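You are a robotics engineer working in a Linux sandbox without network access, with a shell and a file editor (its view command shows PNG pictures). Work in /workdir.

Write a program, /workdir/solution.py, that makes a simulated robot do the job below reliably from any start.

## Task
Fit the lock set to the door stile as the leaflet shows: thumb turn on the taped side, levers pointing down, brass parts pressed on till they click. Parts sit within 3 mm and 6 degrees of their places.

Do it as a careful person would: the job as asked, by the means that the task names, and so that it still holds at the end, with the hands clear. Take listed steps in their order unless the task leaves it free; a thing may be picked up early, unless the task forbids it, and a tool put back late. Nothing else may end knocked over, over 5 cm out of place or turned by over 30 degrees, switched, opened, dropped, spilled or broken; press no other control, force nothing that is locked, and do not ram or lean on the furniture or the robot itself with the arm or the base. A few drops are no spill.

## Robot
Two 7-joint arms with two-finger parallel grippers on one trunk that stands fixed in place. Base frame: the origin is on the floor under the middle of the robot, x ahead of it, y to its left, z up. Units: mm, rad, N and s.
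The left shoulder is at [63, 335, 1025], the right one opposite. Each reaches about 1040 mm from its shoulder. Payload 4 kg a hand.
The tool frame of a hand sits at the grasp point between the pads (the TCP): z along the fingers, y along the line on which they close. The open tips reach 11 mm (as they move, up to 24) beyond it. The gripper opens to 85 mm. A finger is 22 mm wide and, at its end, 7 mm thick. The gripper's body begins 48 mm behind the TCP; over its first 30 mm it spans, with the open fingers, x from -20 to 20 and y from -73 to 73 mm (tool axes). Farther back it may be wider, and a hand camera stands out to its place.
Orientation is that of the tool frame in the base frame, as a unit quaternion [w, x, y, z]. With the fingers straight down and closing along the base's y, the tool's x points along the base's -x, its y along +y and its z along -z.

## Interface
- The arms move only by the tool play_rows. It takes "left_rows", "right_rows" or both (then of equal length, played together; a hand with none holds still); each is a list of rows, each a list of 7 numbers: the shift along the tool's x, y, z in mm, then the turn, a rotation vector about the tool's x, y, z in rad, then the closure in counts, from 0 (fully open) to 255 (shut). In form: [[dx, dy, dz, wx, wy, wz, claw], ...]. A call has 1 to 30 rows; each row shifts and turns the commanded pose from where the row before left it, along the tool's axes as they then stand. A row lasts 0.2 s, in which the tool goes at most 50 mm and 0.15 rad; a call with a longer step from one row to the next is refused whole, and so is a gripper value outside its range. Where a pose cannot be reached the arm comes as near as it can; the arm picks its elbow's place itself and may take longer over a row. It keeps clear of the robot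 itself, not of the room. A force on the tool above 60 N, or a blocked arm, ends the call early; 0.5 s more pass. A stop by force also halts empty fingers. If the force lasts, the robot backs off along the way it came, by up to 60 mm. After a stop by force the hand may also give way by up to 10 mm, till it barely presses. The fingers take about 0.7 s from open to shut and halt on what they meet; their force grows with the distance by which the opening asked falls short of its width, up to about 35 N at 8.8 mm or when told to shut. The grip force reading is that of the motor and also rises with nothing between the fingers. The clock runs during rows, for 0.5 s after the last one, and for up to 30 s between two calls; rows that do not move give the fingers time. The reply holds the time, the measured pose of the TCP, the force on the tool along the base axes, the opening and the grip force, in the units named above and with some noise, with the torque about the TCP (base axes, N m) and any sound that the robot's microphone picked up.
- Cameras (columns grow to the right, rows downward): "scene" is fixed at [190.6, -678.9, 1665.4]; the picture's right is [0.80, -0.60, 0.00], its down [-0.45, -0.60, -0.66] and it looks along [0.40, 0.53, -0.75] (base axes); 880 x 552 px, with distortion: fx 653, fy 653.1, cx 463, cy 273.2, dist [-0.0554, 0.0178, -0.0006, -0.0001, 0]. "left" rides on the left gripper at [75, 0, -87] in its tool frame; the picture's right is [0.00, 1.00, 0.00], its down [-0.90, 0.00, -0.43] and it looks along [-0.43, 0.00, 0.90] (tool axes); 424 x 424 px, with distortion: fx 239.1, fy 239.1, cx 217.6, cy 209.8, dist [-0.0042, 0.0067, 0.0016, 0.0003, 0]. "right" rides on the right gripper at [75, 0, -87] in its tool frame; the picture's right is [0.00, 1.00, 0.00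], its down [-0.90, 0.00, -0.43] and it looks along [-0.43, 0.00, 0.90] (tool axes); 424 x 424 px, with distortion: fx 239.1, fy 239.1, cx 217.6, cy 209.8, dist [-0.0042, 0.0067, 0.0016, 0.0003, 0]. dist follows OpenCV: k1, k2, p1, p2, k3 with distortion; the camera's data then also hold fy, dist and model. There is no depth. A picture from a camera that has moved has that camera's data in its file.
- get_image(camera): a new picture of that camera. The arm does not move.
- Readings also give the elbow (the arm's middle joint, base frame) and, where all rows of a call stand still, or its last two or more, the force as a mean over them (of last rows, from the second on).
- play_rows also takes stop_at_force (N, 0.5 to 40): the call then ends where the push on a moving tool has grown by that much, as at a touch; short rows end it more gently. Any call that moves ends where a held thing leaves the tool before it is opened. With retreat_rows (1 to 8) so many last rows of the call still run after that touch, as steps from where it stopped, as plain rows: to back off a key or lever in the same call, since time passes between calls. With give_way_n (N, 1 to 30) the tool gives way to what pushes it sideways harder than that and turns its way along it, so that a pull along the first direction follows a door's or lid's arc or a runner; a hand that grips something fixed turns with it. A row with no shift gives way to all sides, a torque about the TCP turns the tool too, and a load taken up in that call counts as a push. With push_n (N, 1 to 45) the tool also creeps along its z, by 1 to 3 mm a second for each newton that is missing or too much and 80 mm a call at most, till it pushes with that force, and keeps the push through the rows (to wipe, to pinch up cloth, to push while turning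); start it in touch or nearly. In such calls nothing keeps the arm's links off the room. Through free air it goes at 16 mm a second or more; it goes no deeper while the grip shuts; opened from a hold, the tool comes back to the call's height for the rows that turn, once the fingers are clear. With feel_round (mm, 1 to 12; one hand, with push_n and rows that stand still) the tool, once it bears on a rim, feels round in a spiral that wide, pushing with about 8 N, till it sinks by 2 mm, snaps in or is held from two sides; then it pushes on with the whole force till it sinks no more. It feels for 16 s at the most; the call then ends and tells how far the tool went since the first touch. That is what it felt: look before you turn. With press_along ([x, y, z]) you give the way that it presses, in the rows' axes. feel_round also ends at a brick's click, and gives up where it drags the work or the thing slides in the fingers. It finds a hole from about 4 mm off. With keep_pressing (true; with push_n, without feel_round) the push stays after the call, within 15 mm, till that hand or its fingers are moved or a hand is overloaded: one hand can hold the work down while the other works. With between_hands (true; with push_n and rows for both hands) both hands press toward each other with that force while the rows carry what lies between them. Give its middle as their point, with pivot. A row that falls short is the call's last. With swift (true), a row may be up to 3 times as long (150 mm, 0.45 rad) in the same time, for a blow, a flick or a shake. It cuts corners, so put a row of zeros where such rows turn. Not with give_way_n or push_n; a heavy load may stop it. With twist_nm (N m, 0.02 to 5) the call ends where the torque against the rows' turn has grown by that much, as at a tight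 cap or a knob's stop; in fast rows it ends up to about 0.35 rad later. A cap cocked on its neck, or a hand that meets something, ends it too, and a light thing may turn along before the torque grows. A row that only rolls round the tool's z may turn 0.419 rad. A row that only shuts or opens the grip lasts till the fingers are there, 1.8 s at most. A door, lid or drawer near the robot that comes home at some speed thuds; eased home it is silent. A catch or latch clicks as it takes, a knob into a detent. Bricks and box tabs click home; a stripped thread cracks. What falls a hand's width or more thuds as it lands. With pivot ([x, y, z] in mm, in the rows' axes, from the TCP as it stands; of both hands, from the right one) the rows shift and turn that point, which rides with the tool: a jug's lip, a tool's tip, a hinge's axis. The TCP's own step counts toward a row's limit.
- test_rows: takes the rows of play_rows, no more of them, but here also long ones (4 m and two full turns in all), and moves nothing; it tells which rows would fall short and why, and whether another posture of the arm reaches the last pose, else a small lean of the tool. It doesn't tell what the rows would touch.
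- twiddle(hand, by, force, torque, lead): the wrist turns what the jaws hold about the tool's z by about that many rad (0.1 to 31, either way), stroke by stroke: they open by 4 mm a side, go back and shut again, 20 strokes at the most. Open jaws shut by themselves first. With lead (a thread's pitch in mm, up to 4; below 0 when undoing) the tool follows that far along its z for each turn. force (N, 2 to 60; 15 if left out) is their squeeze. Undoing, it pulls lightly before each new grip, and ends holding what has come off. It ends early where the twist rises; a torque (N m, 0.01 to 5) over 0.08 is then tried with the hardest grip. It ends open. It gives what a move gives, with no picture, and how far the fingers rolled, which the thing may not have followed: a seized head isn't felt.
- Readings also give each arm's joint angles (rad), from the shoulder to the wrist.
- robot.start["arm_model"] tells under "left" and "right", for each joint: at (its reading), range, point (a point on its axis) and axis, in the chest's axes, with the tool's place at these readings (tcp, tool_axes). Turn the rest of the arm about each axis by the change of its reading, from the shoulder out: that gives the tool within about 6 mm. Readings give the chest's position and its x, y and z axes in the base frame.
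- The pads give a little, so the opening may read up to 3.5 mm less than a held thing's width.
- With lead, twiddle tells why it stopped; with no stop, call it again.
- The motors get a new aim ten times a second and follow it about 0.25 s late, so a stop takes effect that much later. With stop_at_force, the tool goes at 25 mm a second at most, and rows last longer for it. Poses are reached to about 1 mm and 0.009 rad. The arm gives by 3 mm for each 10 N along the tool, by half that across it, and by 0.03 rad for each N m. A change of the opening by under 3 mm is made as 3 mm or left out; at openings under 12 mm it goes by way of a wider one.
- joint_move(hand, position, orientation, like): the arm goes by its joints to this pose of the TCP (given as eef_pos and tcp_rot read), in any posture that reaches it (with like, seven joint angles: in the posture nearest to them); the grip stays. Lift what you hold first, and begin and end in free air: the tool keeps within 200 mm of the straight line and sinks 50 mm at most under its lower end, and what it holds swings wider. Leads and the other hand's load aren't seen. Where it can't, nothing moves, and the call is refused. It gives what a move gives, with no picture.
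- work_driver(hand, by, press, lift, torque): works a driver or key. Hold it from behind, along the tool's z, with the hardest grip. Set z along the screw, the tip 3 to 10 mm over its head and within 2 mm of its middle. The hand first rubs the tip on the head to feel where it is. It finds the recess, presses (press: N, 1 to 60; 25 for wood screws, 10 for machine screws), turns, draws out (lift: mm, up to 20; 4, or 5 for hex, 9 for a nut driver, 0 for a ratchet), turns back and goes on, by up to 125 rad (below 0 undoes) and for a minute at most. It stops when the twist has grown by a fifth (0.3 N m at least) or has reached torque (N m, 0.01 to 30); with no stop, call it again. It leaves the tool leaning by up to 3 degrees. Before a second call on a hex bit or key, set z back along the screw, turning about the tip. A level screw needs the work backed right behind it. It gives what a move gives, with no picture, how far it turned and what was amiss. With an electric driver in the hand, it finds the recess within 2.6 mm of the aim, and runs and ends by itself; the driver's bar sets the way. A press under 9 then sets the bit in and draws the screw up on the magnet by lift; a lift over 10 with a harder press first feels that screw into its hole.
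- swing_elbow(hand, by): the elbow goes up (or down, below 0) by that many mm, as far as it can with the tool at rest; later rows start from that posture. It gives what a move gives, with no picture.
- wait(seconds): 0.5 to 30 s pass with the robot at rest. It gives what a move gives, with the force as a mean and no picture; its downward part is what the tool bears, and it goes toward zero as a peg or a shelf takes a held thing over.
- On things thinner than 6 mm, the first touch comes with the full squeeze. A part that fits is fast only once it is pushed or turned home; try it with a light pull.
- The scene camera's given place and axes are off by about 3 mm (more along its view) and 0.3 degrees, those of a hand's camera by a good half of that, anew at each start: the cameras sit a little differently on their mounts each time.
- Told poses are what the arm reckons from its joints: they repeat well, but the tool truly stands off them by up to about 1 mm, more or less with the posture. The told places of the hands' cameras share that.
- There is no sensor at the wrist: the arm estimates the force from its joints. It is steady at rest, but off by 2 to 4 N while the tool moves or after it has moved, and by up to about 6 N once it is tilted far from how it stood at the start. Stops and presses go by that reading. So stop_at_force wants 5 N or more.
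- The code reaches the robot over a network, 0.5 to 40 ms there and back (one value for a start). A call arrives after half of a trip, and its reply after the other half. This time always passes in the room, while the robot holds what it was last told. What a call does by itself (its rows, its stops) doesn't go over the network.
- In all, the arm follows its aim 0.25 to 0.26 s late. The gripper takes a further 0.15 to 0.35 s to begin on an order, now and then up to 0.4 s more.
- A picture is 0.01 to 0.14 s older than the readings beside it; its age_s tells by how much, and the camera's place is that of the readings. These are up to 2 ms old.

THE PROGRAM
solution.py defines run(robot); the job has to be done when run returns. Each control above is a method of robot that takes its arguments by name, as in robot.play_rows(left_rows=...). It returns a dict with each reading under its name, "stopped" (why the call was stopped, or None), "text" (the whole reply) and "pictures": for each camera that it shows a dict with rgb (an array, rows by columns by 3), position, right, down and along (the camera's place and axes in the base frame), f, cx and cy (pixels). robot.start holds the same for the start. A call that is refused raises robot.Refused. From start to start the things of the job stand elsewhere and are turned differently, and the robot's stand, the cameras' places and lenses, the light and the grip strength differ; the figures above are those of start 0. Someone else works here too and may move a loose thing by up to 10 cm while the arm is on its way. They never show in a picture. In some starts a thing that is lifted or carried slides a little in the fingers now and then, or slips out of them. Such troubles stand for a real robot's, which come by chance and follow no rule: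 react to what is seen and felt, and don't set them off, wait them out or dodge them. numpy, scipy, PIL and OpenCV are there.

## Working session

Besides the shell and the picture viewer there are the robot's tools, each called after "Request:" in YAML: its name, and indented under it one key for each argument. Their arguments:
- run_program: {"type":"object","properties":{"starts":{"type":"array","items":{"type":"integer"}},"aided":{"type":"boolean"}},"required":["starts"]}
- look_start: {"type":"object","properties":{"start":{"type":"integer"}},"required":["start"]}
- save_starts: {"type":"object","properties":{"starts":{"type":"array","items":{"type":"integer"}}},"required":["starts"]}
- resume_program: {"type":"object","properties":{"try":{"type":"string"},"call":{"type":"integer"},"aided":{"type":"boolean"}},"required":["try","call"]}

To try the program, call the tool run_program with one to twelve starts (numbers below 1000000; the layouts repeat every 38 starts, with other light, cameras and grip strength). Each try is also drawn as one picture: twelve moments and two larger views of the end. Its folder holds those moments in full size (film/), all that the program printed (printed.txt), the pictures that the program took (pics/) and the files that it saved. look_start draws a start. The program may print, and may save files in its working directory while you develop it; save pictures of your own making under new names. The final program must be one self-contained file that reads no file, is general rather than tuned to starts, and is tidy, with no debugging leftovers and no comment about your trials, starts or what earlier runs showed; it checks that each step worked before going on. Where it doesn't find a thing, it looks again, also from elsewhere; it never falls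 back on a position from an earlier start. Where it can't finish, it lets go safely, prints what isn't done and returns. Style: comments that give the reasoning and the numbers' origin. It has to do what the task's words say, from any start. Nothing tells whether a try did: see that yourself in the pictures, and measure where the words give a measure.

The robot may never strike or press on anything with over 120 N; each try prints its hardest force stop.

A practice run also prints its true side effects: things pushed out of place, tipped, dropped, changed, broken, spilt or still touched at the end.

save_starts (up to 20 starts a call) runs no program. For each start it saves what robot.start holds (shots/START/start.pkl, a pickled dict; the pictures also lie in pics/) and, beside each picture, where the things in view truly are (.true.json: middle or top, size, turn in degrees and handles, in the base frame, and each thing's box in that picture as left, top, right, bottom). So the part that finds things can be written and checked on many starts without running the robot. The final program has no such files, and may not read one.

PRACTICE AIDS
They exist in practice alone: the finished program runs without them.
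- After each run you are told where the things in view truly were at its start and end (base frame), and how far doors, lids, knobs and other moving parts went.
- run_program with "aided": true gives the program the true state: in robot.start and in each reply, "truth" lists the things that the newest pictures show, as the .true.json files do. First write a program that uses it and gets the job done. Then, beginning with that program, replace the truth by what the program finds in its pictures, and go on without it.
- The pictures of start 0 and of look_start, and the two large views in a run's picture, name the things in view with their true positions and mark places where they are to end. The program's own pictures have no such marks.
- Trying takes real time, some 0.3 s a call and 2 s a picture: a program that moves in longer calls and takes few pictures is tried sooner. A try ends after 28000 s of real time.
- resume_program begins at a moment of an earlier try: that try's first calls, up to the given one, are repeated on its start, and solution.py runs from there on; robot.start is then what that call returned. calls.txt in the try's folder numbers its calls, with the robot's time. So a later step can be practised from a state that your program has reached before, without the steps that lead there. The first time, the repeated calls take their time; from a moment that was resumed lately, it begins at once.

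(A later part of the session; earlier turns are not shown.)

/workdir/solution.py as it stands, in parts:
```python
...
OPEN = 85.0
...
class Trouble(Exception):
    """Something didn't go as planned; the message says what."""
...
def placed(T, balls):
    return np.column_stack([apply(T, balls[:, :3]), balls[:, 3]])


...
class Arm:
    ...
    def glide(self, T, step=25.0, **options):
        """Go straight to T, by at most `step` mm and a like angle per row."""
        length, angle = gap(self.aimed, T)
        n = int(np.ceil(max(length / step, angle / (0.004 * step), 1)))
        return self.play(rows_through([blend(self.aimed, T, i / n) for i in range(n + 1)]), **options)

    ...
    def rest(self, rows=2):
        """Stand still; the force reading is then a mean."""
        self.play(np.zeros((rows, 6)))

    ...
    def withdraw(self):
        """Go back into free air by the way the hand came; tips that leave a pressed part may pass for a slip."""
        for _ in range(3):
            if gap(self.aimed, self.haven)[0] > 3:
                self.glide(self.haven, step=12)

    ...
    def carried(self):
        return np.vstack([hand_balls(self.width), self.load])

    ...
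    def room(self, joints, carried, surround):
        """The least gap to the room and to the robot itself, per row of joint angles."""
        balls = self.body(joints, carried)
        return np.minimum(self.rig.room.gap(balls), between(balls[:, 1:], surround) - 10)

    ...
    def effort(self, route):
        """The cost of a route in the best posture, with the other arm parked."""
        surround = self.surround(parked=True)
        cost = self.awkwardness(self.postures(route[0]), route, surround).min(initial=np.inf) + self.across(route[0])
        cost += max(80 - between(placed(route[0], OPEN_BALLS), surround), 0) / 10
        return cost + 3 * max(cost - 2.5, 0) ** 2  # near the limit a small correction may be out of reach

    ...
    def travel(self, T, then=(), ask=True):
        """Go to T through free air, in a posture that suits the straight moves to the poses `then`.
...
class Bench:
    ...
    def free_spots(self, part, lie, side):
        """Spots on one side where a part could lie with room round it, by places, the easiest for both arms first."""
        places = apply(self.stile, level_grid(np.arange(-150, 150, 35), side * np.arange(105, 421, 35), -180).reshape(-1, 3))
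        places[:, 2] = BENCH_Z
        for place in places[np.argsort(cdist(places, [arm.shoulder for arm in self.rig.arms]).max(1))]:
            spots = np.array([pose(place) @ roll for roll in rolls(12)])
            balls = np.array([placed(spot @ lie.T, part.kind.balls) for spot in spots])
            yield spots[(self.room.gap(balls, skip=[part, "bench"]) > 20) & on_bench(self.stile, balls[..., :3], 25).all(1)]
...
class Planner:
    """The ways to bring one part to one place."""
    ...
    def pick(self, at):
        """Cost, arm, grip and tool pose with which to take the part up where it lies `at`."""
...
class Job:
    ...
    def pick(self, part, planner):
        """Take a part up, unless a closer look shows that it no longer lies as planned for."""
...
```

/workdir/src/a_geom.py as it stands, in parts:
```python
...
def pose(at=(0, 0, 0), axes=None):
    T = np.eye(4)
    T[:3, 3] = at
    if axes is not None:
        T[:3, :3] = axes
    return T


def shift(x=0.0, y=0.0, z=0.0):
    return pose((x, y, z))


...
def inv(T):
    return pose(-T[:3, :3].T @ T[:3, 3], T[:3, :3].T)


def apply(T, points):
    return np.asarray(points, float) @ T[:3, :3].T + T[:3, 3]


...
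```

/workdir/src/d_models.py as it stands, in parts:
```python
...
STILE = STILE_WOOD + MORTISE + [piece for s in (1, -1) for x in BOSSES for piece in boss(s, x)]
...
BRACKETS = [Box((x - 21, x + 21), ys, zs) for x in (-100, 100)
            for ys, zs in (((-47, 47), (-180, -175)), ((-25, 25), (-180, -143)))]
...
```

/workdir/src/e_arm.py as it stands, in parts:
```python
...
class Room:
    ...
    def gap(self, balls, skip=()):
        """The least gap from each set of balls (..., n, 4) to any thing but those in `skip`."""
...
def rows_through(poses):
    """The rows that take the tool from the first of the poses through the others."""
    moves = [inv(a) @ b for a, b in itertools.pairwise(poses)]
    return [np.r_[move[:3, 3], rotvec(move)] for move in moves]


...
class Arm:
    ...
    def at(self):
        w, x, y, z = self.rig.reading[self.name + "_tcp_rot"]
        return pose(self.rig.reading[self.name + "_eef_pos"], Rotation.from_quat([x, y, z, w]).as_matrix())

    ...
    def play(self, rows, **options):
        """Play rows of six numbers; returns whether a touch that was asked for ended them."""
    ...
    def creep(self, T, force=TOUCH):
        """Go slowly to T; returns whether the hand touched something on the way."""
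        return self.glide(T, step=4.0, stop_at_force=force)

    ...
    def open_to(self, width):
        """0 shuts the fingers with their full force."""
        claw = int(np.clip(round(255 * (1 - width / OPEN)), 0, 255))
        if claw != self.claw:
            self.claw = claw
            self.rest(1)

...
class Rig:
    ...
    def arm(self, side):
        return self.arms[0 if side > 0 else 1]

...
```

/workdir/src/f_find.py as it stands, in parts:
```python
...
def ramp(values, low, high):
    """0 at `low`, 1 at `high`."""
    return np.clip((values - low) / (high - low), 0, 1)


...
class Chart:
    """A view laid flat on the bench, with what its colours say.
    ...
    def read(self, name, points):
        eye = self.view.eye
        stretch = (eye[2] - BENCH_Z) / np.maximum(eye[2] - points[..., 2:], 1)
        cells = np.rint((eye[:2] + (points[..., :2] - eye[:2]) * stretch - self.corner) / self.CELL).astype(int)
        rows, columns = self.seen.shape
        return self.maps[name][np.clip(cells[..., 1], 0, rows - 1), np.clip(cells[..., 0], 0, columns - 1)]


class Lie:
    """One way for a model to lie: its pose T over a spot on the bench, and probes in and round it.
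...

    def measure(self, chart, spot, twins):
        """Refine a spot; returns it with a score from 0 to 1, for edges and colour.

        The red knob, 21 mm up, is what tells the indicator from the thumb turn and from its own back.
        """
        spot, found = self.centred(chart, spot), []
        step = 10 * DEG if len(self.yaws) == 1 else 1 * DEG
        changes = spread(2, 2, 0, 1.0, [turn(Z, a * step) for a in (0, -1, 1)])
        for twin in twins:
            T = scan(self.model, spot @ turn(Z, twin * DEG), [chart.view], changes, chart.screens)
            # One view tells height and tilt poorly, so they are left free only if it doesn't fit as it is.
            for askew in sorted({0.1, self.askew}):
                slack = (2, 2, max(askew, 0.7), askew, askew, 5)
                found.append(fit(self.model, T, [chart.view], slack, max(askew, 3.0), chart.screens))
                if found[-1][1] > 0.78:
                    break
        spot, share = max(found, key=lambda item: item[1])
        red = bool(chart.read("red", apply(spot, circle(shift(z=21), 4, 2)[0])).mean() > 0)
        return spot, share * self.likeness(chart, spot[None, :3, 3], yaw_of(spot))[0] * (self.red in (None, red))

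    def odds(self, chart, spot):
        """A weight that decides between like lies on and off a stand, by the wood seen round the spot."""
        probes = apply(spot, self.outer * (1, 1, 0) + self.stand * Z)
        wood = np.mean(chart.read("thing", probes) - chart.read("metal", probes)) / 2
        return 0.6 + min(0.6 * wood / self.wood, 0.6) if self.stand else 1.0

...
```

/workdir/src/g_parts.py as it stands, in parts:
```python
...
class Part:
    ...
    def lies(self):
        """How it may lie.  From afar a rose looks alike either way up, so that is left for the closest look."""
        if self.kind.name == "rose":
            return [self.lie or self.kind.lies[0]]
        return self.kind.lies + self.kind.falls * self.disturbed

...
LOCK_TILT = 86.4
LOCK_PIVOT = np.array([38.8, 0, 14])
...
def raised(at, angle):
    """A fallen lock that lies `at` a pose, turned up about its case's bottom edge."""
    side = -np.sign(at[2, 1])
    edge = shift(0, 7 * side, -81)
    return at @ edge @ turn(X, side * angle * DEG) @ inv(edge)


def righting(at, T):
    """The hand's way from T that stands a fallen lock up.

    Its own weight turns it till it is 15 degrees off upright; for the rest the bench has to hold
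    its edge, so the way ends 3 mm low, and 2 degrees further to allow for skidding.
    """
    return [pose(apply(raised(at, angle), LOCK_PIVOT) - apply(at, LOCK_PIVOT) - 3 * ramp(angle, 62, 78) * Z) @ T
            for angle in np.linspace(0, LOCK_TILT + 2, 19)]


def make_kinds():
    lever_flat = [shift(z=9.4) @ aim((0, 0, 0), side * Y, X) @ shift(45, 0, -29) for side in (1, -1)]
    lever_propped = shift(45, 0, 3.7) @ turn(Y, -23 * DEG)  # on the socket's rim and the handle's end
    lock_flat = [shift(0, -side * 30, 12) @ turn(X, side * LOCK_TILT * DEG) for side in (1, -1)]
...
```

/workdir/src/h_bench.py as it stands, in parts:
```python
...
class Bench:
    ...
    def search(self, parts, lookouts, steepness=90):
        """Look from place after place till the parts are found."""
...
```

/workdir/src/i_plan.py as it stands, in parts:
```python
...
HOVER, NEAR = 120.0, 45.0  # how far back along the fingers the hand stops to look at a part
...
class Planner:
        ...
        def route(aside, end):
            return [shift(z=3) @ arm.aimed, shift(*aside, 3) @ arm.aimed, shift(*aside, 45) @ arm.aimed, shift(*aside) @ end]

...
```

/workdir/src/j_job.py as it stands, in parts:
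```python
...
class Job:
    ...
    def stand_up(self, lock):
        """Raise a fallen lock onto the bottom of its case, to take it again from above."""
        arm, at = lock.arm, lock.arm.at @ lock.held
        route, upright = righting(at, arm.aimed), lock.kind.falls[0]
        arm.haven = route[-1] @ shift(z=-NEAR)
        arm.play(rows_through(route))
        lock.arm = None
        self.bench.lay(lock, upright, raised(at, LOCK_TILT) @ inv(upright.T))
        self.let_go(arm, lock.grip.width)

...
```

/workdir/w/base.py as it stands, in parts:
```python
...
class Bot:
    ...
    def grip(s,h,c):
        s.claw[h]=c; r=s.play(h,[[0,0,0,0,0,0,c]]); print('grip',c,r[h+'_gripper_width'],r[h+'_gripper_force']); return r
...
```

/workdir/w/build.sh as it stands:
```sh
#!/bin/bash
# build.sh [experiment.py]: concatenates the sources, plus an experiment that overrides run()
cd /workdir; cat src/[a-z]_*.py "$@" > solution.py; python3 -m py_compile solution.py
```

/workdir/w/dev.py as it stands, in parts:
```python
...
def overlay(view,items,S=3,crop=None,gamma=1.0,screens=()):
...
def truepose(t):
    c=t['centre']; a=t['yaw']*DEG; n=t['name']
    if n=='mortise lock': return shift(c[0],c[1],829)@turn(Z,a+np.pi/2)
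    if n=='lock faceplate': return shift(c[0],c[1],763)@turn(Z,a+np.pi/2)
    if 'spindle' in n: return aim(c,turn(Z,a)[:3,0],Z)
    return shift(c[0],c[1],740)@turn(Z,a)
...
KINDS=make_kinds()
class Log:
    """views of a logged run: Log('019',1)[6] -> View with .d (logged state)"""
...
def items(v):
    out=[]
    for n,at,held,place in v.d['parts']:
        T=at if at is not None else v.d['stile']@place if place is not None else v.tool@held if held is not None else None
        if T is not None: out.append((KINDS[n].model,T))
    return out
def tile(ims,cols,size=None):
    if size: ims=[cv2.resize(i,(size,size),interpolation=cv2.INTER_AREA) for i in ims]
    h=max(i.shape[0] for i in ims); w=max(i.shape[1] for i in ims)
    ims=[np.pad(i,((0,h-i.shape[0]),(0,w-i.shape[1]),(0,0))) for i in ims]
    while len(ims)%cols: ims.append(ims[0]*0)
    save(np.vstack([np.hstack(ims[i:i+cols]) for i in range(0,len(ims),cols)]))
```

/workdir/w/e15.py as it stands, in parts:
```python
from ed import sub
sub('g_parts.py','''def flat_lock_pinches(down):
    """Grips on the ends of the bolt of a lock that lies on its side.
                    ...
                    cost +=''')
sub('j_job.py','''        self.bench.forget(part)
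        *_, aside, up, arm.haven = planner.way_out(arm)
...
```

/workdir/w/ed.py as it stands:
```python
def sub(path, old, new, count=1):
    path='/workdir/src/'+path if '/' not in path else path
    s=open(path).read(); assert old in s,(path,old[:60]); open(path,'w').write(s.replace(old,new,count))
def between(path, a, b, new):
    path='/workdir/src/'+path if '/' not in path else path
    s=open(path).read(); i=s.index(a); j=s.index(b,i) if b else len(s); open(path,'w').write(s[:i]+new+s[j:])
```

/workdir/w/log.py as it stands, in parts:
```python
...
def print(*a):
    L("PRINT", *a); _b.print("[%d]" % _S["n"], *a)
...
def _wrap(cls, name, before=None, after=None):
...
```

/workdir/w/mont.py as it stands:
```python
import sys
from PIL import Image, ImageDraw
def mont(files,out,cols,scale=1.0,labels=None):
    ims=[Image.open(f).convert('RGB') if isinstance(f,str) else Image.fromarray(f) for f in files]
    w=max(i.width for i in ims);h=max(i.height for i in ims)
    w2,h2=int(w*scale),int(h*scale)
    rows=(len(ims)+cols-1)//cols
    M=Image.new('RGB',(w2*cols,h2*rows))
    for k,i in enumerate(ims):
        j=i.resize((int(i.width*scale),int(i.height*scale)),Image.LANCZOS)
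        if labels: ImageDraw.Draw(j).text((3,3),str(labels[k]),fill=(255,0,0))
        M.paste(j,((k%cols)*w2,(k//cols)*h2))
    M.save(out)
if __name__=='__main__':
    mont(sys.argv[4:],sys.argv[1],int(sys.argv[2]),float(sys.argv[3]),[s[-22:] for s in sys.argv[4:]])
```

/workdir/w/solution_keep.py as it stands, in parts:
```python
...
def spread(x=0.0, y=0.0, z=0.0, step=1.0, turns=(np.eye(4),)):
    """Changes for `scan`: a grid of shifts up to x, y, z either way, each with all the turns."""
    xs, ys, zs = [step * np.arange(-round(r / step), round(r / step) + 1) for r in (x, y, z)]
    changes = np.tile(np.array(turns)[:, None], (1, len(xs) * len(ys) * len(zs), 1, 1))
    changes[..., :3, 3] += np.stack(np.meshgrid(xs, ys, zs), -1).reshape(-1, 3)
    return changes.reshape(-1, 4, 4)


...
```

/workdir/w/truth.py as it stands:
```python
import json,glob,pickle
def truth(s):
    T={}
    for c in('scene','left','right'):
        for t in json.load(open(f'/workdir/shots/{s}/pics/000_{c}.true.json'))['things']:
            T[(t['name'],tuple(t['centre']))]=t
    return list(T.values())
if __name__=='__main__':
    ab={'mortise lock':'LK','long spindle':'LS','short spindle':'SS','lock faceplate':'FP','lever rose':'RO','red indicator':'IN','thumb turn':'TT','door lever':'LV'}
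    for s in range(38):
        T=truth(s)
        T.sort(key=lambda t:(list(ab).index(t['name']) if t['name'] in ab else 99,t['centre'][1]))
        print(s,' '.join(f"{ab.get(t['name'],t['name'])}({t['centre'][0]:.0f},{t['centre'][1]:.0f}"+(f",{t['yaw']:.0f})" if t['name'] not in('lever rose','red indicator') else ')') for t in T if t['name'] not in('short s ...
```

```bash
cd /workdir; for s in 605 606 607 608 609 610 611 612; do echo == $s; grep -v "sight\|travel" runs/063_start$s/log.txt | awk '/do ======== long|do ======== short/{exit} /DROP|slipped|shut to/{f=1} f' | grep "DROP\|find ->\|pick -> [lr]\|refresh\|PRINT\|set_down\|stand_up ->\|insert\|grasp\|creep -> True" | cut -c1-160 | head -19; done
```

```text
== 605
  28    72    DROP at [ 20.4 143.7  53.2]
  31    76  PRINT lock: it was dropped on purpose
  38    83  find -> (array([670.9,  96.9]), 3, [([664.0, 94.0, 762.0], -69.0, 76)])
  41    92   refresh -> ('pic7', None, [([664.0, 94.0, 762.0], -69.0, 76)])
  41    92  PRINT lock: it isn't where it was seen
  44   103  find -> (array([669.6,  96.7]), 3, [([664.0, 94.0, 762.0], -69.0, 76)])
  47   114   refresh -> ('pic9', None, [([664.0, 94.0, 762.0], -69.0, 76)])
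  47   114  PRINT lock: it isn't where it was seen
  50   122  find -> (array([668.7,  97.9]), 3, [([664.0, 94.0, 762.0], -69.0, 76)])
  53   136   refresh -> ('pic11', (array([666.6,  94.1, 742.1]), 8), [([664.0, 94.0, 762.0], -69.0, 76)])
  57   145   refresh -> ('pic12', (array([663.1,  93.3, 740.8]), 8), [([664.0, 94.0, 762.0], -69.0, 76)])
  62   155   grasp -> width 31.7 F[-0.6  1.6  0.2] off [-0.4  0.  -0.6] [ 0. -0.  0.]
  65   162   stand_up -> (array([673.3,  37.4, 822.3]), array([670.8,  36.4, 741.3]))
  69   172   refresh -> ('pic13', (array([684.7,  24.7, 743. ]), 10), [([682.0, 24.0, 750.0], -80.0, 87)])
  72   185   refresh -> ('pic14', (array([682.6,  24.2, 741.2]), 9), [([682.0, 24.0, 750.0], -80.0, 87)])
  76   193   refresh -> ('pic15', (array([684.7,  23.4, 739.4]), 10), [([682.0, 24.0, 750.0], -80.0, 87)])
  81   201   grasp -> width 31.9 F[-2.5 -0.7  0.7] off [ 0.   0.  -0.4] [0.  0.1 0. ]
  84   208   stand_up -> (array([694.5, -33.1, 820.3]), array([694.7, -33.1, 739.3]))
  84   208  PRINT lock: no hand can get at it
== 606
  23    68    DROP at [ 43.4 116.3 146. ]
  26    71  PRINT lock: it was dropped on purpose
  33    78  find -> (array([707.8, 242. ]), 1, [([709.0, 241.0, 791.0], -104.0, 0)])
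  36    87   refresh -> ('pic7', (array([708.2, 242. , 739.3]), -14), [([709.0, 241.0, 791.0], -104.0, 0)])
  40    95   refresh -> ('pic8', (array([707.5, 242.5, 739. ]), -14), [([709.0, 241.0, 791.0], -104.0, 0)])
  45   102   grasp -> width 10.0 F[-0.3  1.9 -2.1] off [-0.2  0.   0.2] [ 0. -0.  0.]
  47   106  pick -> left w10 #11
  47   106  insert left w10 #11
  71   136   creep -> True [ 0.6  0.  -0.4] [-0.   0.  -0.3] F[0.  1.2 0.4] w10.0 []
  82   172 PRINT The lock set is fitted.
== 607
  31    71    DROP at [ 44.3  92.3 147.2]
  34    74  PRINT lock: it was dropped on purpose
  41    82  find -> (array([679.3,  -0.1]), 1, [([682.0, -1.0, 791.0], -91.0, 0)])
  44    89   refresh -> ('pic7', (array([679.3,  -0.2, 739.6]), -1), [([682.0, -1.0, 791.0], -91.0, 0)])
  48    97   refresh -> ('pic8', (array([679.1,  -0.3, 739.2]), -1), [([682.0, -1.0, 791.0], -91.0, 0)])
  55   106   grasp -> width 9.9 F[ 1.8  0.7 -0.4] off [-0.1  0.  -0.1] [ 0. -0.  0.]
  57   110  pick -> left w10 #11
  57   110  insert left w10 #11
  83   140   creep -> True [1.4 0.1 0.1] [ 0.1 -0.2  0.2] F[-1.  -1.1  1.3] w9.9 []
  93   163 PRINT The lock set is fitted.
== 608
  23    69    DROP at [ 11.6 132.7  75.9]
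  26    73  PRINT lock: it was dropped on purpose
  33    80  find -> (array([721.4,   7.4]), 3, [([718.0, 9.0, 764.0], -152.0, 69)])
  33    80  PRINT lock: no hand can get at it
  38    88  find -> (array([718.7,   8.2]), 3, [([718.0, 9.0, 764.0], -152.0, 69)])
  38    88  PRINT lock: no hand can get at it
  46   105  find -> (array([ 607.8, -435.5]), 2, [([718.0, 9.0, 764.0], -152.0, 69)])
  46   105  PRINT lock: no hand can get at it
  73   200  find -> (array([ 636.8, -298.6]), 1, [([718.0, 9.0, 764.0], -152.0, 69)])
  77   233   refresh -> ('pic18', None, [([718.0, 9.0, 764.0], -152.0, 69)])
  77   233  PRINT lock: it isn't where it was seen
  84   251  find -> (array([ 656.9, -473.9]), 0, [([718.0, 9.0, 764.0], -152.0, 69)])
  87   260   refresh -> ('pic21', None, [([718.0, 9.0, 764.0], -152.0, 69)])
  87   260  PRINT lock: it isn't where it was seen
 105   317  find -> (array([ 718.6, -451.2]), 0, [([718.0, 9.0, 764.0], -152.0, 69)])
 105   317 PRINT FAILED lock 
 105   317 PRINT Stopped: cannot go on
 106   330 PRINT Not done: lock, long spindle, short spindle, faceplate, indicator, thumb turn, right rose, left rose, right lever, left lever
== 609
  31    72    DROP at [ 46.8 114.6 127.9]
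  34    75  PRINT lock: it was dropped on purpose
  41    82  find -> (array([690. , 159.2]), 1, [([689.0, 162.0, 796.0], -87.0, 5)])
  44    90   refresh -> ('pic7', (array([689.1, 159.5, 740.7]), 3), [([689.0, 162.0, 796.0], -87.0, 5)])
  48    98   refresh -> ('pic8', (array([693. , 159.5, 740.2]), 3), [([689.0, 162.0, 796.0], -87.0, 5)])
  50   104   creep -> True left at [721.9 160.8 855.2] F[-4.7 -0.5 -1.9] w21.9
  51   105   creep -> True left at [722.8 160.8 854.8] F[-4.2  0.3 -0.9] w21.9
  51   105  PRINT lock: the fingers met something
  60   131   refresh -> ('pic9', (array([690.2, 162. , 740.2]), 0), [([692.0, 163.0, 796.0], -90.0, 5)])
  64   140   refresh -> ('pic10', (array([693.2, 161.7, 740.4]), 0), [([692.0, 163.0, 796.0], -90.0, 5)])
  75   153  PRINT lock: the right arm falls short of [723. 162. 849.]
  84   178   refresh -> ('pic11', (array([682.3, 162.6, 740.2]), -1), [([691.0, 163.0, 796.0], -91.0, 5)])
  88   188   refresh -> ('pic12', (array([678.1, 163.4, 740. ]), -1), [([691.0, 163.0, 796.0], -91.0, 5)])
  90   193   creep -> True left at [705.6 162.7 852.2] F[-0.7  0.  -1.1] w24.0
 100   202  PRINT lock: the left arm falls short of [708. 163. 849.]
 109   221   refresh -> ('pic13', (array([693.4, 167.7, 740.2]), 0), [([687.0, 167.0, 796.0], -90.0, 5)])
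 113   230   refresh -> ('pic14', (array([698.9, 167.9, 740.5]), 1), [([687.0, 167.0, 796.0], -90.0, 5)])
 115   235   creep -> True right at [726.5 168.3 852.3] F[1.9 0.8 0.6] w24.0
 125   245  PRINT lock: the right arm falls short of [728. 168. 849.]
== 610
  24    64    DROP at [ 69.3 211.9  40.8]
  27    68  PRINT lock: it was dropped on purpose
  34    75  find -> (array([702.6,  97.8]), 2, [([703.0, 100.0, 750.0], -91.0, 87)])
  37    86   refresh -> ('pic7', (array([703. , 100.7, 741.9]), -1), [([703.0, 100.0, 750.0], -91.0, 87)])
  41    95   refresh -> ('pic8', (array([703.7,  99.9, 740.9]), -1), [([703.0, 100.0, 750.0], -91.0, 87)])
  47   104   grasp -> width 31.9 F[-1.   1.  -1.6] off [0.3 0.  0.2] [0.  0.3 0. ]
  50   110   stand_up -> (array([705.6, 155.6, 823.2]), array([704.9, 157.3, 742.3]))
  54   118   refresh -> ('pic9', (array([705.3, 135.7, 739.8]), -1), [([706.0, 138.0, 750.0], -91.0, 87)])
  57   131   refresh -> ('pic10', (array([705.9, 136.2, 742.5]), -1), [([706.0, 138.0, 750.0], -91.0, 87)])
  61   140   refresh -> ('pic11', (array([706.5, 135.1, 740.8]), -1), [([706.0, 138.0, 750.0], -91.0, 87)])
  66   148   grasp -> width 31.9 F[0.4 2.1 1. ] off [ 0.   0.  -0.4] [0. 0. 0.]
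  69   155   stand_up -> (array([706.9, 192.7, 821.5]), array([706.9, 192.4, 740.5]))
  73   161   refresh -> ('pic12', (array([708.2, 178.9, 737.4]), 0), [([708.0, 180.0, 750.0], -90.0, 87)])
  76   171   refresh -> ('pic13', (array([708.2, 178.4, 742.5]), -1), [([708.0, 180.0, 750.0], -90.0, 87)])
  80   180   refresh -> ('pic14', (array([708.9, 179.6, 739.5]), 0), [([708.0, 180.0, 750.0], -90.0, 87)])
  85   188   grasp -> width 31.9 F[-0.3  1.7  0.2] off [-0.3  0.  -0.5] [ 0.  -0.1  0. ]
  88   195   stand_up -> (array([709.9, 236.4, 820.7]), array([709.6, 237. , 739.7]))
  92   204   refresh -> ('pic15', (array([708.9, 241.3, 739. ]), 0), [([711.0, 243.0, 791.0], -90.0, 0)])
  96   213   refresh -> ('pic16', (array([706.8, 241.9, 739.1]), -1), [([711.0, 243.0, 791.0], -90.0, 0)])
== 611
  23    62    DROP at [ 57.8 334.1  52.3]
  26    65  PRINT lock: it was dropped on purpose
  48   135  find -> (array([611.2,  65. ]), 3, [([609.0, 59.0, 766.0], -61.0, 66)])
  48   135  PRINT lock: no hand can get at it
  73   217  find -> (array([ 624.5, -600.4]), 0, [([609.0, 59.0, 766.0], -61.0, 66)])
  78   239   refresh -> ('pic20', None, [([609.0, 59.0, 766.0], -61.0, 66)])
  78   239  PRINT lock: it isn't where it was seen
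  84   254  find -> (array([ 813.7, -211.6]), 1, [([609.0, 59.0, 766.0], -61.0, 66)])
  88   267   refresh -> ('pic23', None, [([609.0, 59.0, 766.0], -61.0, 66)])
  88   267  PRINT lock: it isn't where it was seen
 102   317  find -> (array([ 531.1, -709.9]), 3, [([609.0, 59.0, 766.0], -61.0, 66)])
 102   317 PRINT FAILED lock 
 102   317 PRINT Stopped: cannot go on
 103   325 PRINT Not done: lock, long spindle, short spindle, faceplate, indicator, thumb turn, right rose, left rose, right lever, left lever
== 612
  22    63  PRINT lock: the fingers shut to 12 mm, not to 10
  28    79   refresh -> ('pic6', (array([555.7, 258.5, 740.1]), 11), [([504.0, 247.0, 799.0], -79.0, 0)])
  31    89   refresh -> ('pic7', (array([502.2, 248.5, 740.6]), 11), [([504.0, 247.0, 799.0], -79.0, 0)])
  36   122   refresh -> ('pic8', (array([505. , 247.7, 740.3]), 11), [([504.0, 247.0, 799.0], -79.0, 0)])
  40   131   refresh -> ('pic9', (array([505.1, 247.5, 739.9]), 11), [([504.0, 247.0, 799.0], -79.0, 0)])
  48   141   grasp -> width 10.0 F[ 1.4  2.2 -0.7] off [-0.1  0.  -0.3] [0.  0.1 0. ]
  50   144  pick -> right w10 #15
  50   144  insert right w10 #15
  51   146    DROP at [  1.1 148.1 110.8]
  54   150  PRINT lock: it was dropped on purpose
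  62   172  find -> (array([590. , 101.3]), 1, [([590.0, 100.0, 791.0], -86.0, 0)])
  68   198   refresh -> ('pic11', (array([591.6, 100.7, 740.4]), 4), [([590.0, 100.0, 791.0], -86.0, 0)])
  72   206   refresh -> ('pic12', (array([591.2, 100.8, 740.3]), 4), [([590.0, 100.0, 791.0], -86.0, 0)])
  85   221   grasp -> width 10.0 F[ 0.1  1.5 -2.4] off [-0.3  0.  -0.4] [0.  0.1 0. ]
  86   222  PRINT lock: it slipped out of the fingers
  95   246  find -> (array([591.6, 101.6]), 1, [([592.0, 100.0, 791.0], -85.0, 0)])
 101   272   refresh -> ('pic14', (array([592.6, 100.9, 740.4]), 5), [([592.0, 100.0, 791.0], -85.0, 0)])
 105   280   refresh -> ('pic15', (array([592.7, 100.9, 740. ]), 5), [([592.0, 100.0, 791.0], -85.0, 0)])
 110   287   grasp -> width 10.0 F[-1.2  1.4 -1.8] off [-0.2  0.  -0.2] [ 0. -0.  0.]
```

```bash
cd /workdir; awk '$1<=48' runs/063_start612/log.txt | cut -c1-200 | grep -v "sight [a-km-z]\|sight lever\|sight long" | tail -42; awk '$1>=100' runs/063_start609/log.txt | grep -v "sight\|travel" | cut -c1-170 | head -30
```

```text
  31    89    sight lock 0 [502.2 248.5] 0.68
  31    89    sight lock 0 [463.7 241.2] 0.59
  31    89    sight lock 1 [506.7 241. ] 0.09
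  31    89    sight lock 1 [493.9 231.9] 0.09
  31    89    sight lock 1 [475.7 234.5] 0.08
  31    89    sight lock 1 [507.1 241. ] 0.08
  31    89    sight lock 2 [494.1 111.1] 0.08
  31    89    sight lock 2 [480.6 239.3] 0.04
  31    89    sight lock 2 [423.7 214.9] 0.02
  31    89    sight lock 2 [521.8 259.8] 0.03
  31    89    sight lock 3 [485.8 115.9] 0.09
  31    89    sight lock 3 [484.3 249.4] 0.04
  31    89    sight lock 3 [523.5 249.9] 0.03
  31    89    sight lock 3 [525.2 248.1] 0.03
  31    89   refresh -> ('pic7', (array([502.2, 248.5, 740.6]), 11), [([504.0, 247.0, 799.0], -79.0, 0)])
  31    89  pick -> -
  31    89  pick 
  31    89   pick -> 2.7 right #15 z[ 0.7  0.1 -0.7]
  32   107   travel -> left [ 380.  390. 1150.] q[-1.4  0.2 -1.5  1.5  0.2  1.6  2.5]
  34   121   travel -> right [444. 237. 941.] q[ 0.7  1.1 -1.2  1.4  1.7  1.5 -1.9]
  36   122    sight lock 0 [505.1 247.7] 0.76
  36   122    sight lock 0 [505.1 247.7] 0.76
  36   122    sight lock 0 [451.5 237.6] 0.42
  36   122    sight lock 0 [505.  247.7] 0.76
  36   122    sight lock 0 [505.  247.7] 0.76
  36   122    sight lock 1 [512.6 239.2] 0.12
  36   122    sight lock 1 [505.4 241.3] 0.15
  36   122    sight lock 1 [512.7 239.2] 0.12
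  36   122    sight lock 1 [509.2 259.9] 0.12
  36   122    sight lock 2 [488.4 242.5] 0.03
  36   122    sight lock 2 [488.8 114.5] 0.07
  36   122    sight lock 2 [570.6 274.4] 0.03
  36   122    sight lock 2 [543.1 266.8] 0.04
  36   122    sight lock 3 [487.3 245.7] 0.04
  36   122    sight lock 3 [579.5 244.7] 0.04
  36   122    sight lock 3 [468.7 202.9] 0.06
  36   122    sight lock 3 [528.8 250.1] 0.04
  36   122   refresh -> ('pic8', (array([505. , 247.7, 740.3]), 11), [([504.0, 247.0, 799.0], -79.0, 0)])
  40   131    sight lock 0 [505.1 247.5] 0.54
  40   131   refresh -> ('pic9', (array([505.1, 247.5, 739.9]), 11), [([504.0, 247.0, 799.0], -79.0, 0)])
  42   136   creep -> False right at [530.2 252.4 855.3] F[-1.6  2.5 -2. ] w21.1
  48   141   grasp -> width 10.0 F[ 1.4  2.2 -0.7] off [-0.1  0.  -0.3] [0.  0.1 0. ]
 100   202  PRINT lock: the left arm falls short of [708. 163. 849.]
 100   202  recover 
 103   208  pick 
 103   208   pick -> 1.9 right #10 z[ 0.6 -0.  -0.8]
 109   221   refresh -> ('pic13', (array([693.4, 167.7, 740.2]), 0), [([687.0, 167.0, 796.0], -90.0, 5)])
 113   230   refresh -> ('pic14', (array([698.9, 167.9, 740.5]), 1), [([687.0, 167.0, 796.0], -90.0, 5)])
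 115   235   creep -> True right at [726.5 168.3 852.3] F[1.9 0.8 0.6] w24.0
 116   237   creep -> False right at [726.6 168.7 852.3] F[-1.6  0.2  2.5] w24.0
 125   245  PRINT lock: the right arm falls short of [728. 168. 849.]
 125   245  recover 
 128   250  pick 
 128   250   pick -> 2.0 left #11 z[ 0.6  0.  -0.8]
 134   272   refresh -> ('pic15', (array([673.1, 161.3, 740.3]), -1), [([671.0, 164.0, 791.0], -91.0, 0)])
 134   272  pick -> -
 134   272  pick 
 134   272   pick -> 2.2 right #11 z[ 0.6 -0.  -0.8]
 140   305   refresh -> ('pic16', (array([670.7, 163.3, 739.7]), -1), [([671.0, 164.0, 791.0], -91.0, 0)])
 144   313   refresh -> ('pic17', (array([673. , 163.2, 739.5]), -1), [([671.0, 164.0, 791.0], -91.0, 0)])
 146   318   creep -> False right at [702.3 162.6 848. ] F[-0.3 -0.8  0.1] w21.9
 157   328   grasp -> width 10.0 F[ 1.5 -0.1 -0.3] off [ 0.7  0.  -0.1] [ 0. -0.  0.]
 159   332  pick -> right w10 #11
 159   332  insert right w10 #11
 170   344   held_pose pic20 w10.0 off [ 0.5  0.1 -2. ] [-0.   0.3 -0. ] [0.66, 0.66] err [-0.8  0.1  0.8] tilt 0/0
 175   348   held_pose pic22 w10.0 off [ 0.1  0.1 -0.7] [-0.  -0.8 -0. ] [0.61, 0.61] err [-0.2  0.1  1.1] tilt 0/1
 185   358   tare -> [ 0.4  0.2 -4.3] [ 0.2  0.2 90.2] [-0.  0. -0.] F[0. 0. 0.] w10.0 []
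 186   363   creep -> True [0.4 0.4 0.4] [ 0.2  0.2 -0.1] F[-0.3 -0.4  2. ] w10.0 []
 187   365   push -> 10 [-0.   0.4  0.2] [0.2 0.  0. ] F[ 0.9 -0.8  2. ] w10.0 []
 189   369 PRINT FAILED lock 
 189   369 PRINT Stopped: cannot go on
 191   384 PRINT Not done: lock, long spindle, short spindle, faceplate, indicator, thumb turn, right rose, left rose, right lever, left lever
```

```bash
cd /workdir; awk '$1<=28' runs/063_start612/log.txt | cut -c1-200 | grep -v "sight [a-km-z]\|sight lever\|sight long" | awk '!/sight/ || $NF>0.25' | head -40; cd w; cat > q1.py <<'E'
from dev import *
L=Log('063',612); ims=[]
for i in (2,4,5,6):
    v=L[i]; nxt=L[i+1]; ims.append(overlay(v,[(KINDS['lock'].model,nxt.d['parts'][0][1])] if nxt.d['parts'][0][1] is not None else [],S=1))
tile(ims,4)
E
OMP_NUM_THREADS=1 python q1.py
```

```text
   1    11  travel -> left [ 587.  225. 1152.] q[-0.3  0.4 -0.6  1.1  0.1  1.4  0.5]
   4    17  travel -> right [ 587. -324. 1154.] q[-0.1  0.4 -0.   1.1 -0.2  1.5  0.9]
   7    18  sight lock 0 [497.3 247.2] 0.37
   7    18  sight lock 0 [482.4 244.4] 0.31
   7    18  sight lock 0 [504.2 248.5] 0.35
   7    18  sight lock 0 [ 611.4 -398.7] 0.37
   7    18  sight lock 0 [ 613.  -401.2] 0.39
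   7    18  sight lock 0 [ 607.6 -392.9] 0.37
   7    18  sight lock 0 [ 619.7 -411.7] 0.31
   7    18 survey -> [620.7 -48.4 918.7] [-0.  0. -0.] leaflet [ 775.1 -248.5] lock[497.3 247.2] long spindle[ 559.7 -447.3] short spindle[ 509.2 -479.5] faceplate[ 610.3 -414. ] indicator[636.4  45.5
   7    18 do ======== lock cpu 23
   7    18  pick 
   7    18   pick -> 3.6 left #11 z[-0.6 -0.1 -0.8]
   8    42   travel -> right [ 380. -390. 1150.] q[-1.4  0.2 -1.5  1.5  0.2  1.6  2.6]
   9    49   travel -> left [536. 254. 955.] q[-0.1  1.  -0.4  0.8  0.1  2.   2.7]
  11    50    sight lock 0 [497.4 246.7] 0.50
  11    50   refresh -> ('pic4', (array([497.4, 246.7, 740.2]), -170), [([504.0, 247.0, 799.0], -79.0, 0)])
  15    54   refresh -> ('pic5', (array([486.9, 244.2, 740.1]), -169), [([504.0, 247.0, 799.0], -79.0, 0)])
  17    59   creep -> False left at [457.5 238.9 856.6] F[ 0.9 -0.2 -1.6] w21.1
  22    63  PRINT lock: the fingers shut to 12 mm, not to 10
  22    63  recover 
  24    67  pick 
  24    67   pick -> 3.6 left #10 z[-0.6 -0.1 -0.8]
  26    78   travel -> left [526. 252. 955.] q[-0.1  1.  -0.4  0.9  0.1  1.9 -0.4]
  28    79    sight lock 0 [502.5 248.5] 0.61
  28    79    sight lock 0 [507.6 249.4] 0.54
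  28    79    sight lock 0 [538.8 255.3] 0.49
  28    79    sight lock 0 [524.9 252.7] 0.50
  28    79    sight lock 0 [555.7 258.5] 0.56
  28    79   refresh -> ('pic6', (array([555.7, 258.5, 740.1]), 11), [([504.0, 247.0, 799.0], -79.0, 0)])
  28    79  pick -> -
  28    79  pick 
  28    79   pick -> 2.0 left #11 z[ 0.6  0.1 -0.8]
```

View /workdir/w/m.png

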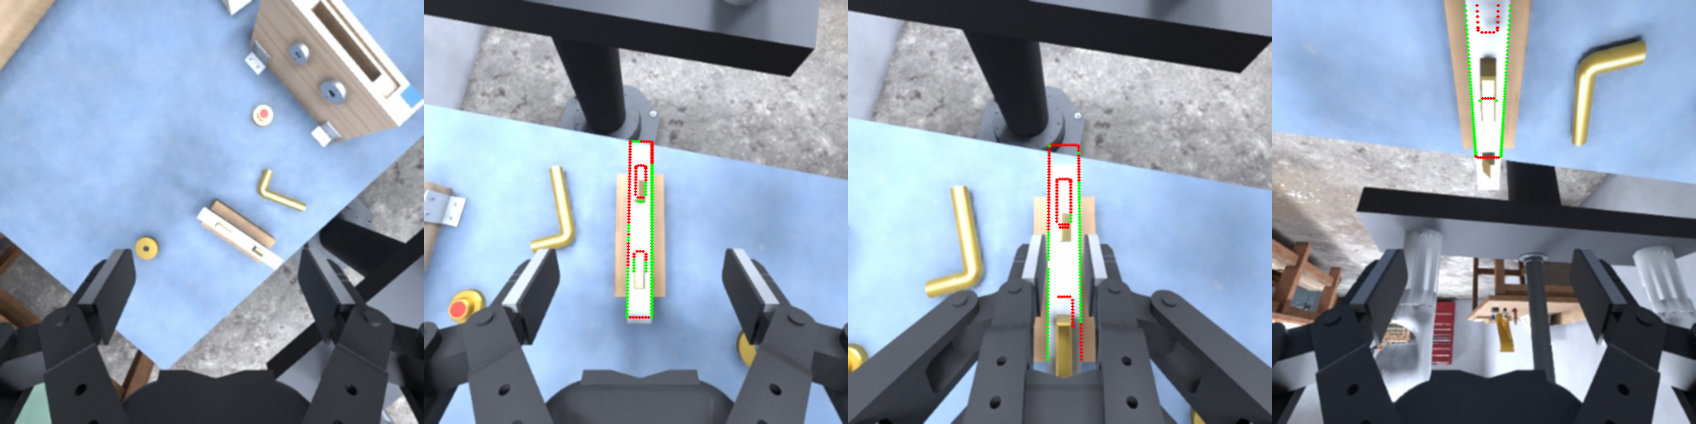

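```bash
cd /workdir/w; cat > e16.py <<'E'
from ed import sub
sub('g_parts.py','''    """The hand's way from T that stands a fallen lock up.

    Its own weight turns it till it is 15 degrees off upright; for the rest the bench has to hold
    its edge, so the way ends 3 mm low, and 2 degrees further to allow for skidding.
    """
    return [pose(apply(raised(at, angle), LOCK_PIVOT) - apply(at, LOCK_PIVOT) - 3 * ramp(angle, 62, 78) * Z) @ T
            for angle in np.linspace(0, LOCK_TILT + 2, 19)]
''','''    """The hand's way from T that stands a fallen lock up.

    Its own weight turns it in the pads only till it is 15 to 30 degrees off upright, so for the
    last 30 degrees the hand turns with it.
    """
    def slipped(angle):
        return pose(apply(raised(at, angle), LOCK_PIVOT) - apply(at, LOCK_PIVOT)) @ T

    turning = LOCK_TILT - 30
    return [raised(at, angle) @ inv(raised(at, min(angle, turning))) @ slipped(min(angle, turning))
            for angle in np.linspace(0, LOCK_TILT, 19)]
''')
sub('j_job.py','''        arm.haven = route[-1] @ shift(z=-NEAR)
        arm.play(rows_through(route))
''','''        arm.haven = route[-1] @ shift(z=-NEAR)
        arm.open_to(lock.grip.width - 3)  # about 25 N, for less friction
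        arm.play(rows_through(route))
        arm.creep(shift(z=-3) @ arm.aimed)
''')
E
python e16.py; cat > ev2.py <<'E'
from dev import *
import re,collections
part_,half=int(sys.argv[1]),2
src=open('/workdir/src/f_find.py').read()
import textwrap
body=textwrap.dedent(src[src.index('    def measure('):src.index('    def odds(')])
exec(body.replace('def measure','def m2').replace('spread(2, 2, 0, 1.0,','spread(max(2, np.round(self.slide / 3)) if self.slide > 8 else 2, 2, 0, 1.0,'))
N={'lock':'mortise lock','faceplate':'lock faceplate','long spindle':'long spindle','short spindle':'short spindle'}
res=collections.defaultdict(list)
dirs=sorted(glob.glob('/workdir/runs/06[123]_start*'))[part_::half]
for d in dirs:
    run,st=d.split('/')[-1].split('_start'); L=Log(run,st); title=None; n=0
    for l in open(d+'/log.txt'):
        m=re.search(r'======== (.*) cpu',l)
        if m: title=m.group(1); n=0
        m=re.search(r"refresh -> \('pic(\d+)'",l)
        if m and title in N and n<2:
            n+=1; v=L[int(m.group(1))]; K=KINDS[title]; at=[p[1] for p in v.d['parts'] if p[0]==title][0]; lie=K.lies[0]
            t=[q for q in v.d['truth'] if q['name']==N[title]]
            if not t or at is None: continue
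            T=truepose(t[0]); ch=Chart(v,v.d['stile'],[(STILE+BRACKETS,v.d['stile'])]); out=[]
            if gap(T,at)[0]>25: continue
            for f in (Lie.measure,m2):
                sp,sc=f(lie,ch,at@inv(lie.T),lie.twins if n==1 else (0,)); e=inv(T)@sp@lie.T
                along=e[2,3] if 'spindle' in title else e[0,3]
                out+=[along,sc,0 if 'spindle' in title else e[0,0]<0]
            res[title,n].append(out)
            if abs(out[0]-out[3])>1.5 or out[2] or out[5]: print(st,title,n,np.round(out,2))
for k,r in sorted(res.items()): r=np.array(r,float); print(k,len(r),'rms',np.sqrt((r[:,[0,3]]**2).mean(0)),'max',np.abs(r[:,[0,3]]).max(0),'score',r[:,[1,4]].mean(0))
E
(OMP_NUM_THREADS=1 timeout 250 python ev2.py 0 > o0.txt & OMP_NUM_THREADS=1 timeout 250 python ev2.py 1 > o1.txt; wait); cat o0.txt o1.txt; OMP_NUM_THREADS=1 timeout 200 python cov.py lock 96 | cut -c1-100
```

```text
('faceplate', 1) 8 rms [0.67 0.67] max [1.27 1.27] score [0.82 0.82]
('faceplate', 2) 8 rms [0.55 0.55] max [1.14 1.12] score [0.79 0.79]
('lock', 1) 16 rms [1.72 1.73] max [2.83 2.83] score [0.83 0.83]
('lock', 2) 16 rms [1.58 1.56] max [2.93 2.88] score [0.62 0.62]
('long spindle', 1) 8 rms [0.73 0.73] max [1.36 1.36] score [0.85 0.85]
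('long spindle', 2) 8 rms [0.64 0.64] max [1.02 1.02] score [0.86 0.86]
('short spindle', 1) 8 rms [1.21 1.21] max [2.7 2.7] score [0.86 0.86]
('short spindle', 2) 8 rms [1.03 1.03] max [2.38 2.38] score [0.85 0.85]
596 faceplate 2 [-2.13  0.67  0.    0.15  0.79  0.  ]
612 lock 1 [-6.51  0.5   1.   -1.17  0.59  0.  ]
612 lock 2 [-17.3    0.24   1.    -5.62   0.31   1.  ]
('faceplate', 1) 10 rms [1.19 1.19] max [2.72 2.72] score [0.81 0.81]
('faceplate', 2) 10 rms [1.27 1.07] max [2.13 1.99] score [0.76 0.77]
('lock', 1) 16 rms [2.02 1.23] max [6.51 2.12] score [0.81 0.82]
('lock', 2) 16 rms [4.61 2.14] max [17.3   5.62] score [0.58 0.59]
('long spindle', 1) 10 rms [0.93 0.93] max [1.91 1.91] score [0.85 0.85]
('long spindle', 2) 10 rms [0.84 0.84] max [1.96 1.96] score [0.85 0.85]
('short spindle', 1) 10 rms [0.93 0.93] max [2.12 2.12] score [0.84 0.84]
('short spindle', 2) 10 rms [0.81 0.81] max [1.57 1.57] score [0.84 0.84]
lock {'hand': 59, 'none': 37} 61s [(570, 7, 102, 59, 3), (570, 37, -161, 158, 2), (570, 116, 96, -15
```

```bash
cd /workdir/w; python - <<'E'
from ed import sub
sub('f_find.py','changes = spread(2, 2, 0, 1.0, [turn','changes = spread(self.slide // 3, 2, 0, 1.0, [turn')
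E
cat > drop3.py <<'E'

# ======== development: lays the lock flat ========
_ins3 = Job.insert
def _insert3(self, part, step, goal):
    if _S.get("laid", 0) >= 2: raise Trouble("enough") if False else _Enough()
    _S["laid"] = _S.get("laid", 0) + 1
    arm = part.arm; pl = Planner(self.bench, part, step.place); rng = np.random.default_rng(_S["n"])
    for lie in rng.permutation(part.kind.falls[1:]):
        for spots in self.bench.free_spots(part, lie, 1):
            for spot in rng.permutation(spots):
                at = spot @ lie.T; T = shift(z=3) @ raised(at, 66) @ inv(part.held)
                if np.isfinite(arm.effort([shift(z=100) @ T, T])) and self.rig.room.gap(placed(T, arm.carried()), skip=["bench"]) > 15 and pl.pick(at):
                    arm.travel(shift(z=100) @ T, [T]); arm.glide(T); L("DROP flat")
                    arm.load = np.zeros((0, 4)); arm.open_to(OPEN); arm.rest(); arm.withdraw(); arm.open_to(0)
                    raise Trouble("it was dropped on purpose")
    raise _Enough()
class _Enough(Exception): pass
Job.insert = _insert3
_adv = Job.advance
def _adv2(self, part, step, planner):
    if self.rig.reading["time"] > 300: raise _Enough()
    return _adv(self, part, step, planner)
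Job.advance = _adv2
_do = Job.do
def _do2(self, step):
    try: _do(self, step)
    except _Enough: raise Trouble("enough")
Job.do = _do2
Job.finish = lambda self: None
_wrap(Job, "stand_up", lambda *a: "", lambda r, s, p: (p.at[:3, 3], p.spot[:3, 3]))
E
cd ..; w/build.sh w/log.py w/drop3.py; python -c "import ast;ast.parse(open('solution.py').read())"
```

```text
(no output)
```

Request:
run_program:
  starts: [606,607,610,611]
  aided: true

```text
start 606: the program ran to its end; ended at 233 s after 123 calls; force stops 0; side effects: ls lock is still touched; picture: runs/064_start606/film.png
truly, at the start (base frame, mm): mortise lock middle [592.0, 442.0, 799.0], turned -79.0 degrees; long spindle middle [665.0, -258.0, 764.0], turned -58.0 degrees; short spindle middle [614.0, -290.0, 763.0], turned -58.0 degrees; lock faceplate middle [716.0, -227.0, 761.0], turned 32.0 degrees; lever rose middle [433.0, 103.0, 745.0], turned -156.0 degrees; lever rose middle [598.0, 179.0, 745.0], turned -42.0 degrees; red indicator middle [818.0, 299.0, 750.0], turned -62.0 degrees; thumb turn middle [437.0, -28.0, 758.0], turned 167.0 degrees; door lever middle [467.0, 304.0, 749.0], turned -165.0 degrees; door lever middle [546.0, -57.0, 749.0], turned -149.0 degrees
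truly, at the end (base frame, mm): mortise lock middle [649.0, 348.0, 891.0], turned -90.0 degrees; long spindle middle [665.0, -258.0, 764.0], turned -58.0 degrees; short spindle middle [614.0, -290.0, 763.0], turned -58.0 degrees; lock faceplate middle [716.0, -227.0, 761.0], turned 32.0 degrees; lever rose middle [433.0, 103.0, 745.0], turned -156.0 degrees; lever rose middle [598.0, 179.0, 745.0], turned -42.0 degrees; red indicator middle [818.0, 299.0, 750.0], turned -62.0 degrees; thumb turn middle [437.0, -28.0, 758.0], turned 167.0 degrees; door lever middle [467.0, 304.0, 749.0], turned -165.0 degrees; door lever middle [546.0, -57.0, 749.0], turned -149.0 degrees; lock holder middle [592.0, 442.0, 760.0], turned -79.0 degrees
[28] lock: it was dropped on purpose
[81] lock: it was dropped on purpose
[123] Stopped: enough
[123] Not done: lock, long spindle, short spindle, faceplate, indicator, thumb turn, right rose, left rose, right lever, left lever
time 232.6 calls 123 cpu 59

start 607: the program ran to its end; ended at 323 s after 155 calls; force stops 0; side effects: none; picture: runs/064_start607/film.png
truly, at the start (base frame, mm): mortise lock middle [715.0, 243.0, 799.0], turned -74.0 degrees; long spindle middle [632.0, -486.0, 764.0], turned -125.0 degrees; short spindle middle [583.0, -452.0, 763.0], turned -125.0 degrees; lock faceplate middle [682.0, -520.0, 761.0], turned -35.0 degrees; lever rose middle [566.0, -197.0, 745.0], turned -154.0 degrees; lever rose middle [470.0, -337.0, 745.0], turned 51.0 degrees; red indicator middle [538.0, 256.0, 750.0], turned 88.0 degrees; thumb turn middle [424.0, -522.0, 758.0], turned -32.0 degrees; door lever middle [500.0, 126.0, 749.0], turned 165.0 degrees; door lever middle [641.0, -305.0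, 749.0], turned 145.0 degrees
truly, at the end (base frame, mm): mortise lock middle [647.0, 54.0, 750.0], turned -90.0 degrees; long spindle middle [632.0, -486.0, 764.0], turned -125.0 degrees; short spindle middle [583.0, -452.0, 763.0], turned -125.0 degrees; lock faceplate middle [682.0, -520.0, 761.0], turned -35.0 degrees; lever rose middle [566.0, -197.0, 745.0], turned -154.0 degrees; lever rose middle [470.0, -337.0, 745.0], turned 51.0 degrees; thumb turn middle [424.0, -522.0, 758.0], turned -32.0 degrees; door lever middle [493.0, 129.0, 749.0], turned 161.0 degrees; door lever middle [641.0, -305.0, 749.0], turned 145.0 degrees; leaflet middle [905.0, -289.0, 873.0], turned -104.0 degrees
[37] lock: it was dropped on purpose
[47] lock: no hand can get at it
[60] lock: the fingers met something
[66] lock: no hand can get at it
[151] lock: it was dropped on purpose
[154] Stopped: enough
[154] Not done: lock, long spindle, short spindle, faceplate, indicator, thumb turn, right rose, left rose, right lever, left lever
time 322.7 calls 154 cpu 78

start 610: the program ran to its end; ended at 264 s after 120 calls; force stops 0; side effects: ls lock is still touched; picture: runs/064_start610/film.png
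truly, at the start (base frame, mm): mortise lock middle [733.0, 217.0, 799.0], turned -101.0 degrees; long spindle middle [504.0, -424.0, 764.0], turned -112.0 degrees; short spindle middle [448.0, -401.0, 763.0], turned -112.0 degrees; lock faceplate middle [559.0, -446.0, 761.0], turned -22.0 degrees; lever rose middle [586.0, 210.0, 745.0], turned 59.0 degrees; lever rose middle [640.0, -174.0, 745.0], turned -175.0 degrees; red indicator middle [474.0, 366.0, 750.0], turned -160.0 degrees; thumb turn middle [420.0, -286.0, 758.0], turned -97.0 degrees; door lever middle [586.0, 44.0, 749.0], turned 150.0 degrees; door lever middle [526.0, -187.0, 749.0], turned -147.0 degrees
truly, at the end (base frame, mm): mortise lock middle [481.0, 99.0, 891.0], turned 28.0 degrees; short spindle middle [448.0, -401.0, 763.0], turned -112.0 degrees; lock faceplate middle [559.0, -446.0, 761.0], turned -22.0 degrees; lever rose middle [586.0, 210.0, 745.0], turned 59.0 degrees; red indicator middle [474.0, 366.0, 750.0], turned -160.0 degrees; thumb turn middle [420.0, -286.0, 758.0], turned -97.0 degrees; door lever middle [586.0, 44.0, 749.0], turned 150.0 degrees; door lever middle [526.0, -187.0, 749.0], turned -147.0 degrees; lock holder middle [733.0, 217.0, 760.0], turned -101.0 degrees
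[29] lock: it was dropped on purpose
[76] lock: it was dropped on purpose
[120] Stopped: enough
[120] Not done: lock, long spindle, short spindle, faceplate, indicator, thumb turn, right rose, left rose, right lever, left lever
time 264.2 calls 120 cpu 62

start 611: the program ran to its end; ended at 341 s after 137 calls; force stops 0; side effects: none; picture: runs/064_start611/film.png
truly, at the start (base frame, mm): mortise lock middle [607.0, 121.0, 799.0], turned -53.0 degrees; long spindle middle [554.0, -702.0, 764.0], turned -53.0 degrees; short spindle middle [506.0, -738.0, 763.0], turned -53.0 degrees; lock faceplate middle [601.0, -665.0, 761.0], turned 37.0 degrees; lever rose middle [570.0, -443.0, 745.0], turned -134.0 degrees; lever rose middle [367.0, -375.0, 745.0], turned -72.0 degrees; red indicator middle [531.0, -228.0, 750.0], turned -169.0 degrees; thumb turn middle [348.0, -645.0, 758.0], turned -118.0 degrees; door lever middle [513.0, -137.0, 749.0], turned 170.0 degrees; door lever middle [374.0, -511.0, 749.0], turned 149.0 degrees; parts rest middle [558.0, -699.0, 750.0], turned -53.0 degrees
truly, at the end (base frame, mm): long spindle middle [554.0, -702.0, 764.0], turned -53.0 degrees; short spindle middle [506.0, -738.0, 763.0], turned -53.0 degrees; lock faceplate middle [601.0, -665.0, 761.0], turned 37.0 degrees; lever rose middle [570.0, -443.0, 745.0], turned -134.0 degrees; lever rose middle [367.0, -375.0, 745.0], turned -72.0 degrees; red indicator middle [531.0, -228.0, 750.0], turned -169.0 degrees; thumb turn middle [348.0, -645.0, 758.0], turned -118.0 degrees; door lever middle [513.0, -137.0, 749.0], turned 170.0 degrees; door lever middle [374.0, -511.0, 749.0], turned 149.0 degrees; lock holder middle [607.0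, 121.0, 760.0], turned -53.0 degrees
[29] lock: it was dropped on purpose
[81] lock: it was dropped on purpose
[114] lock: it isn't where it was seen
[137] Stopped: enough
[137] Not done: lock, long spindle, short spindle, faceplate, indicator, thumb turn, right rose, left rose, right lever, left lever
time 340.7 calls 137 cpu 87
```

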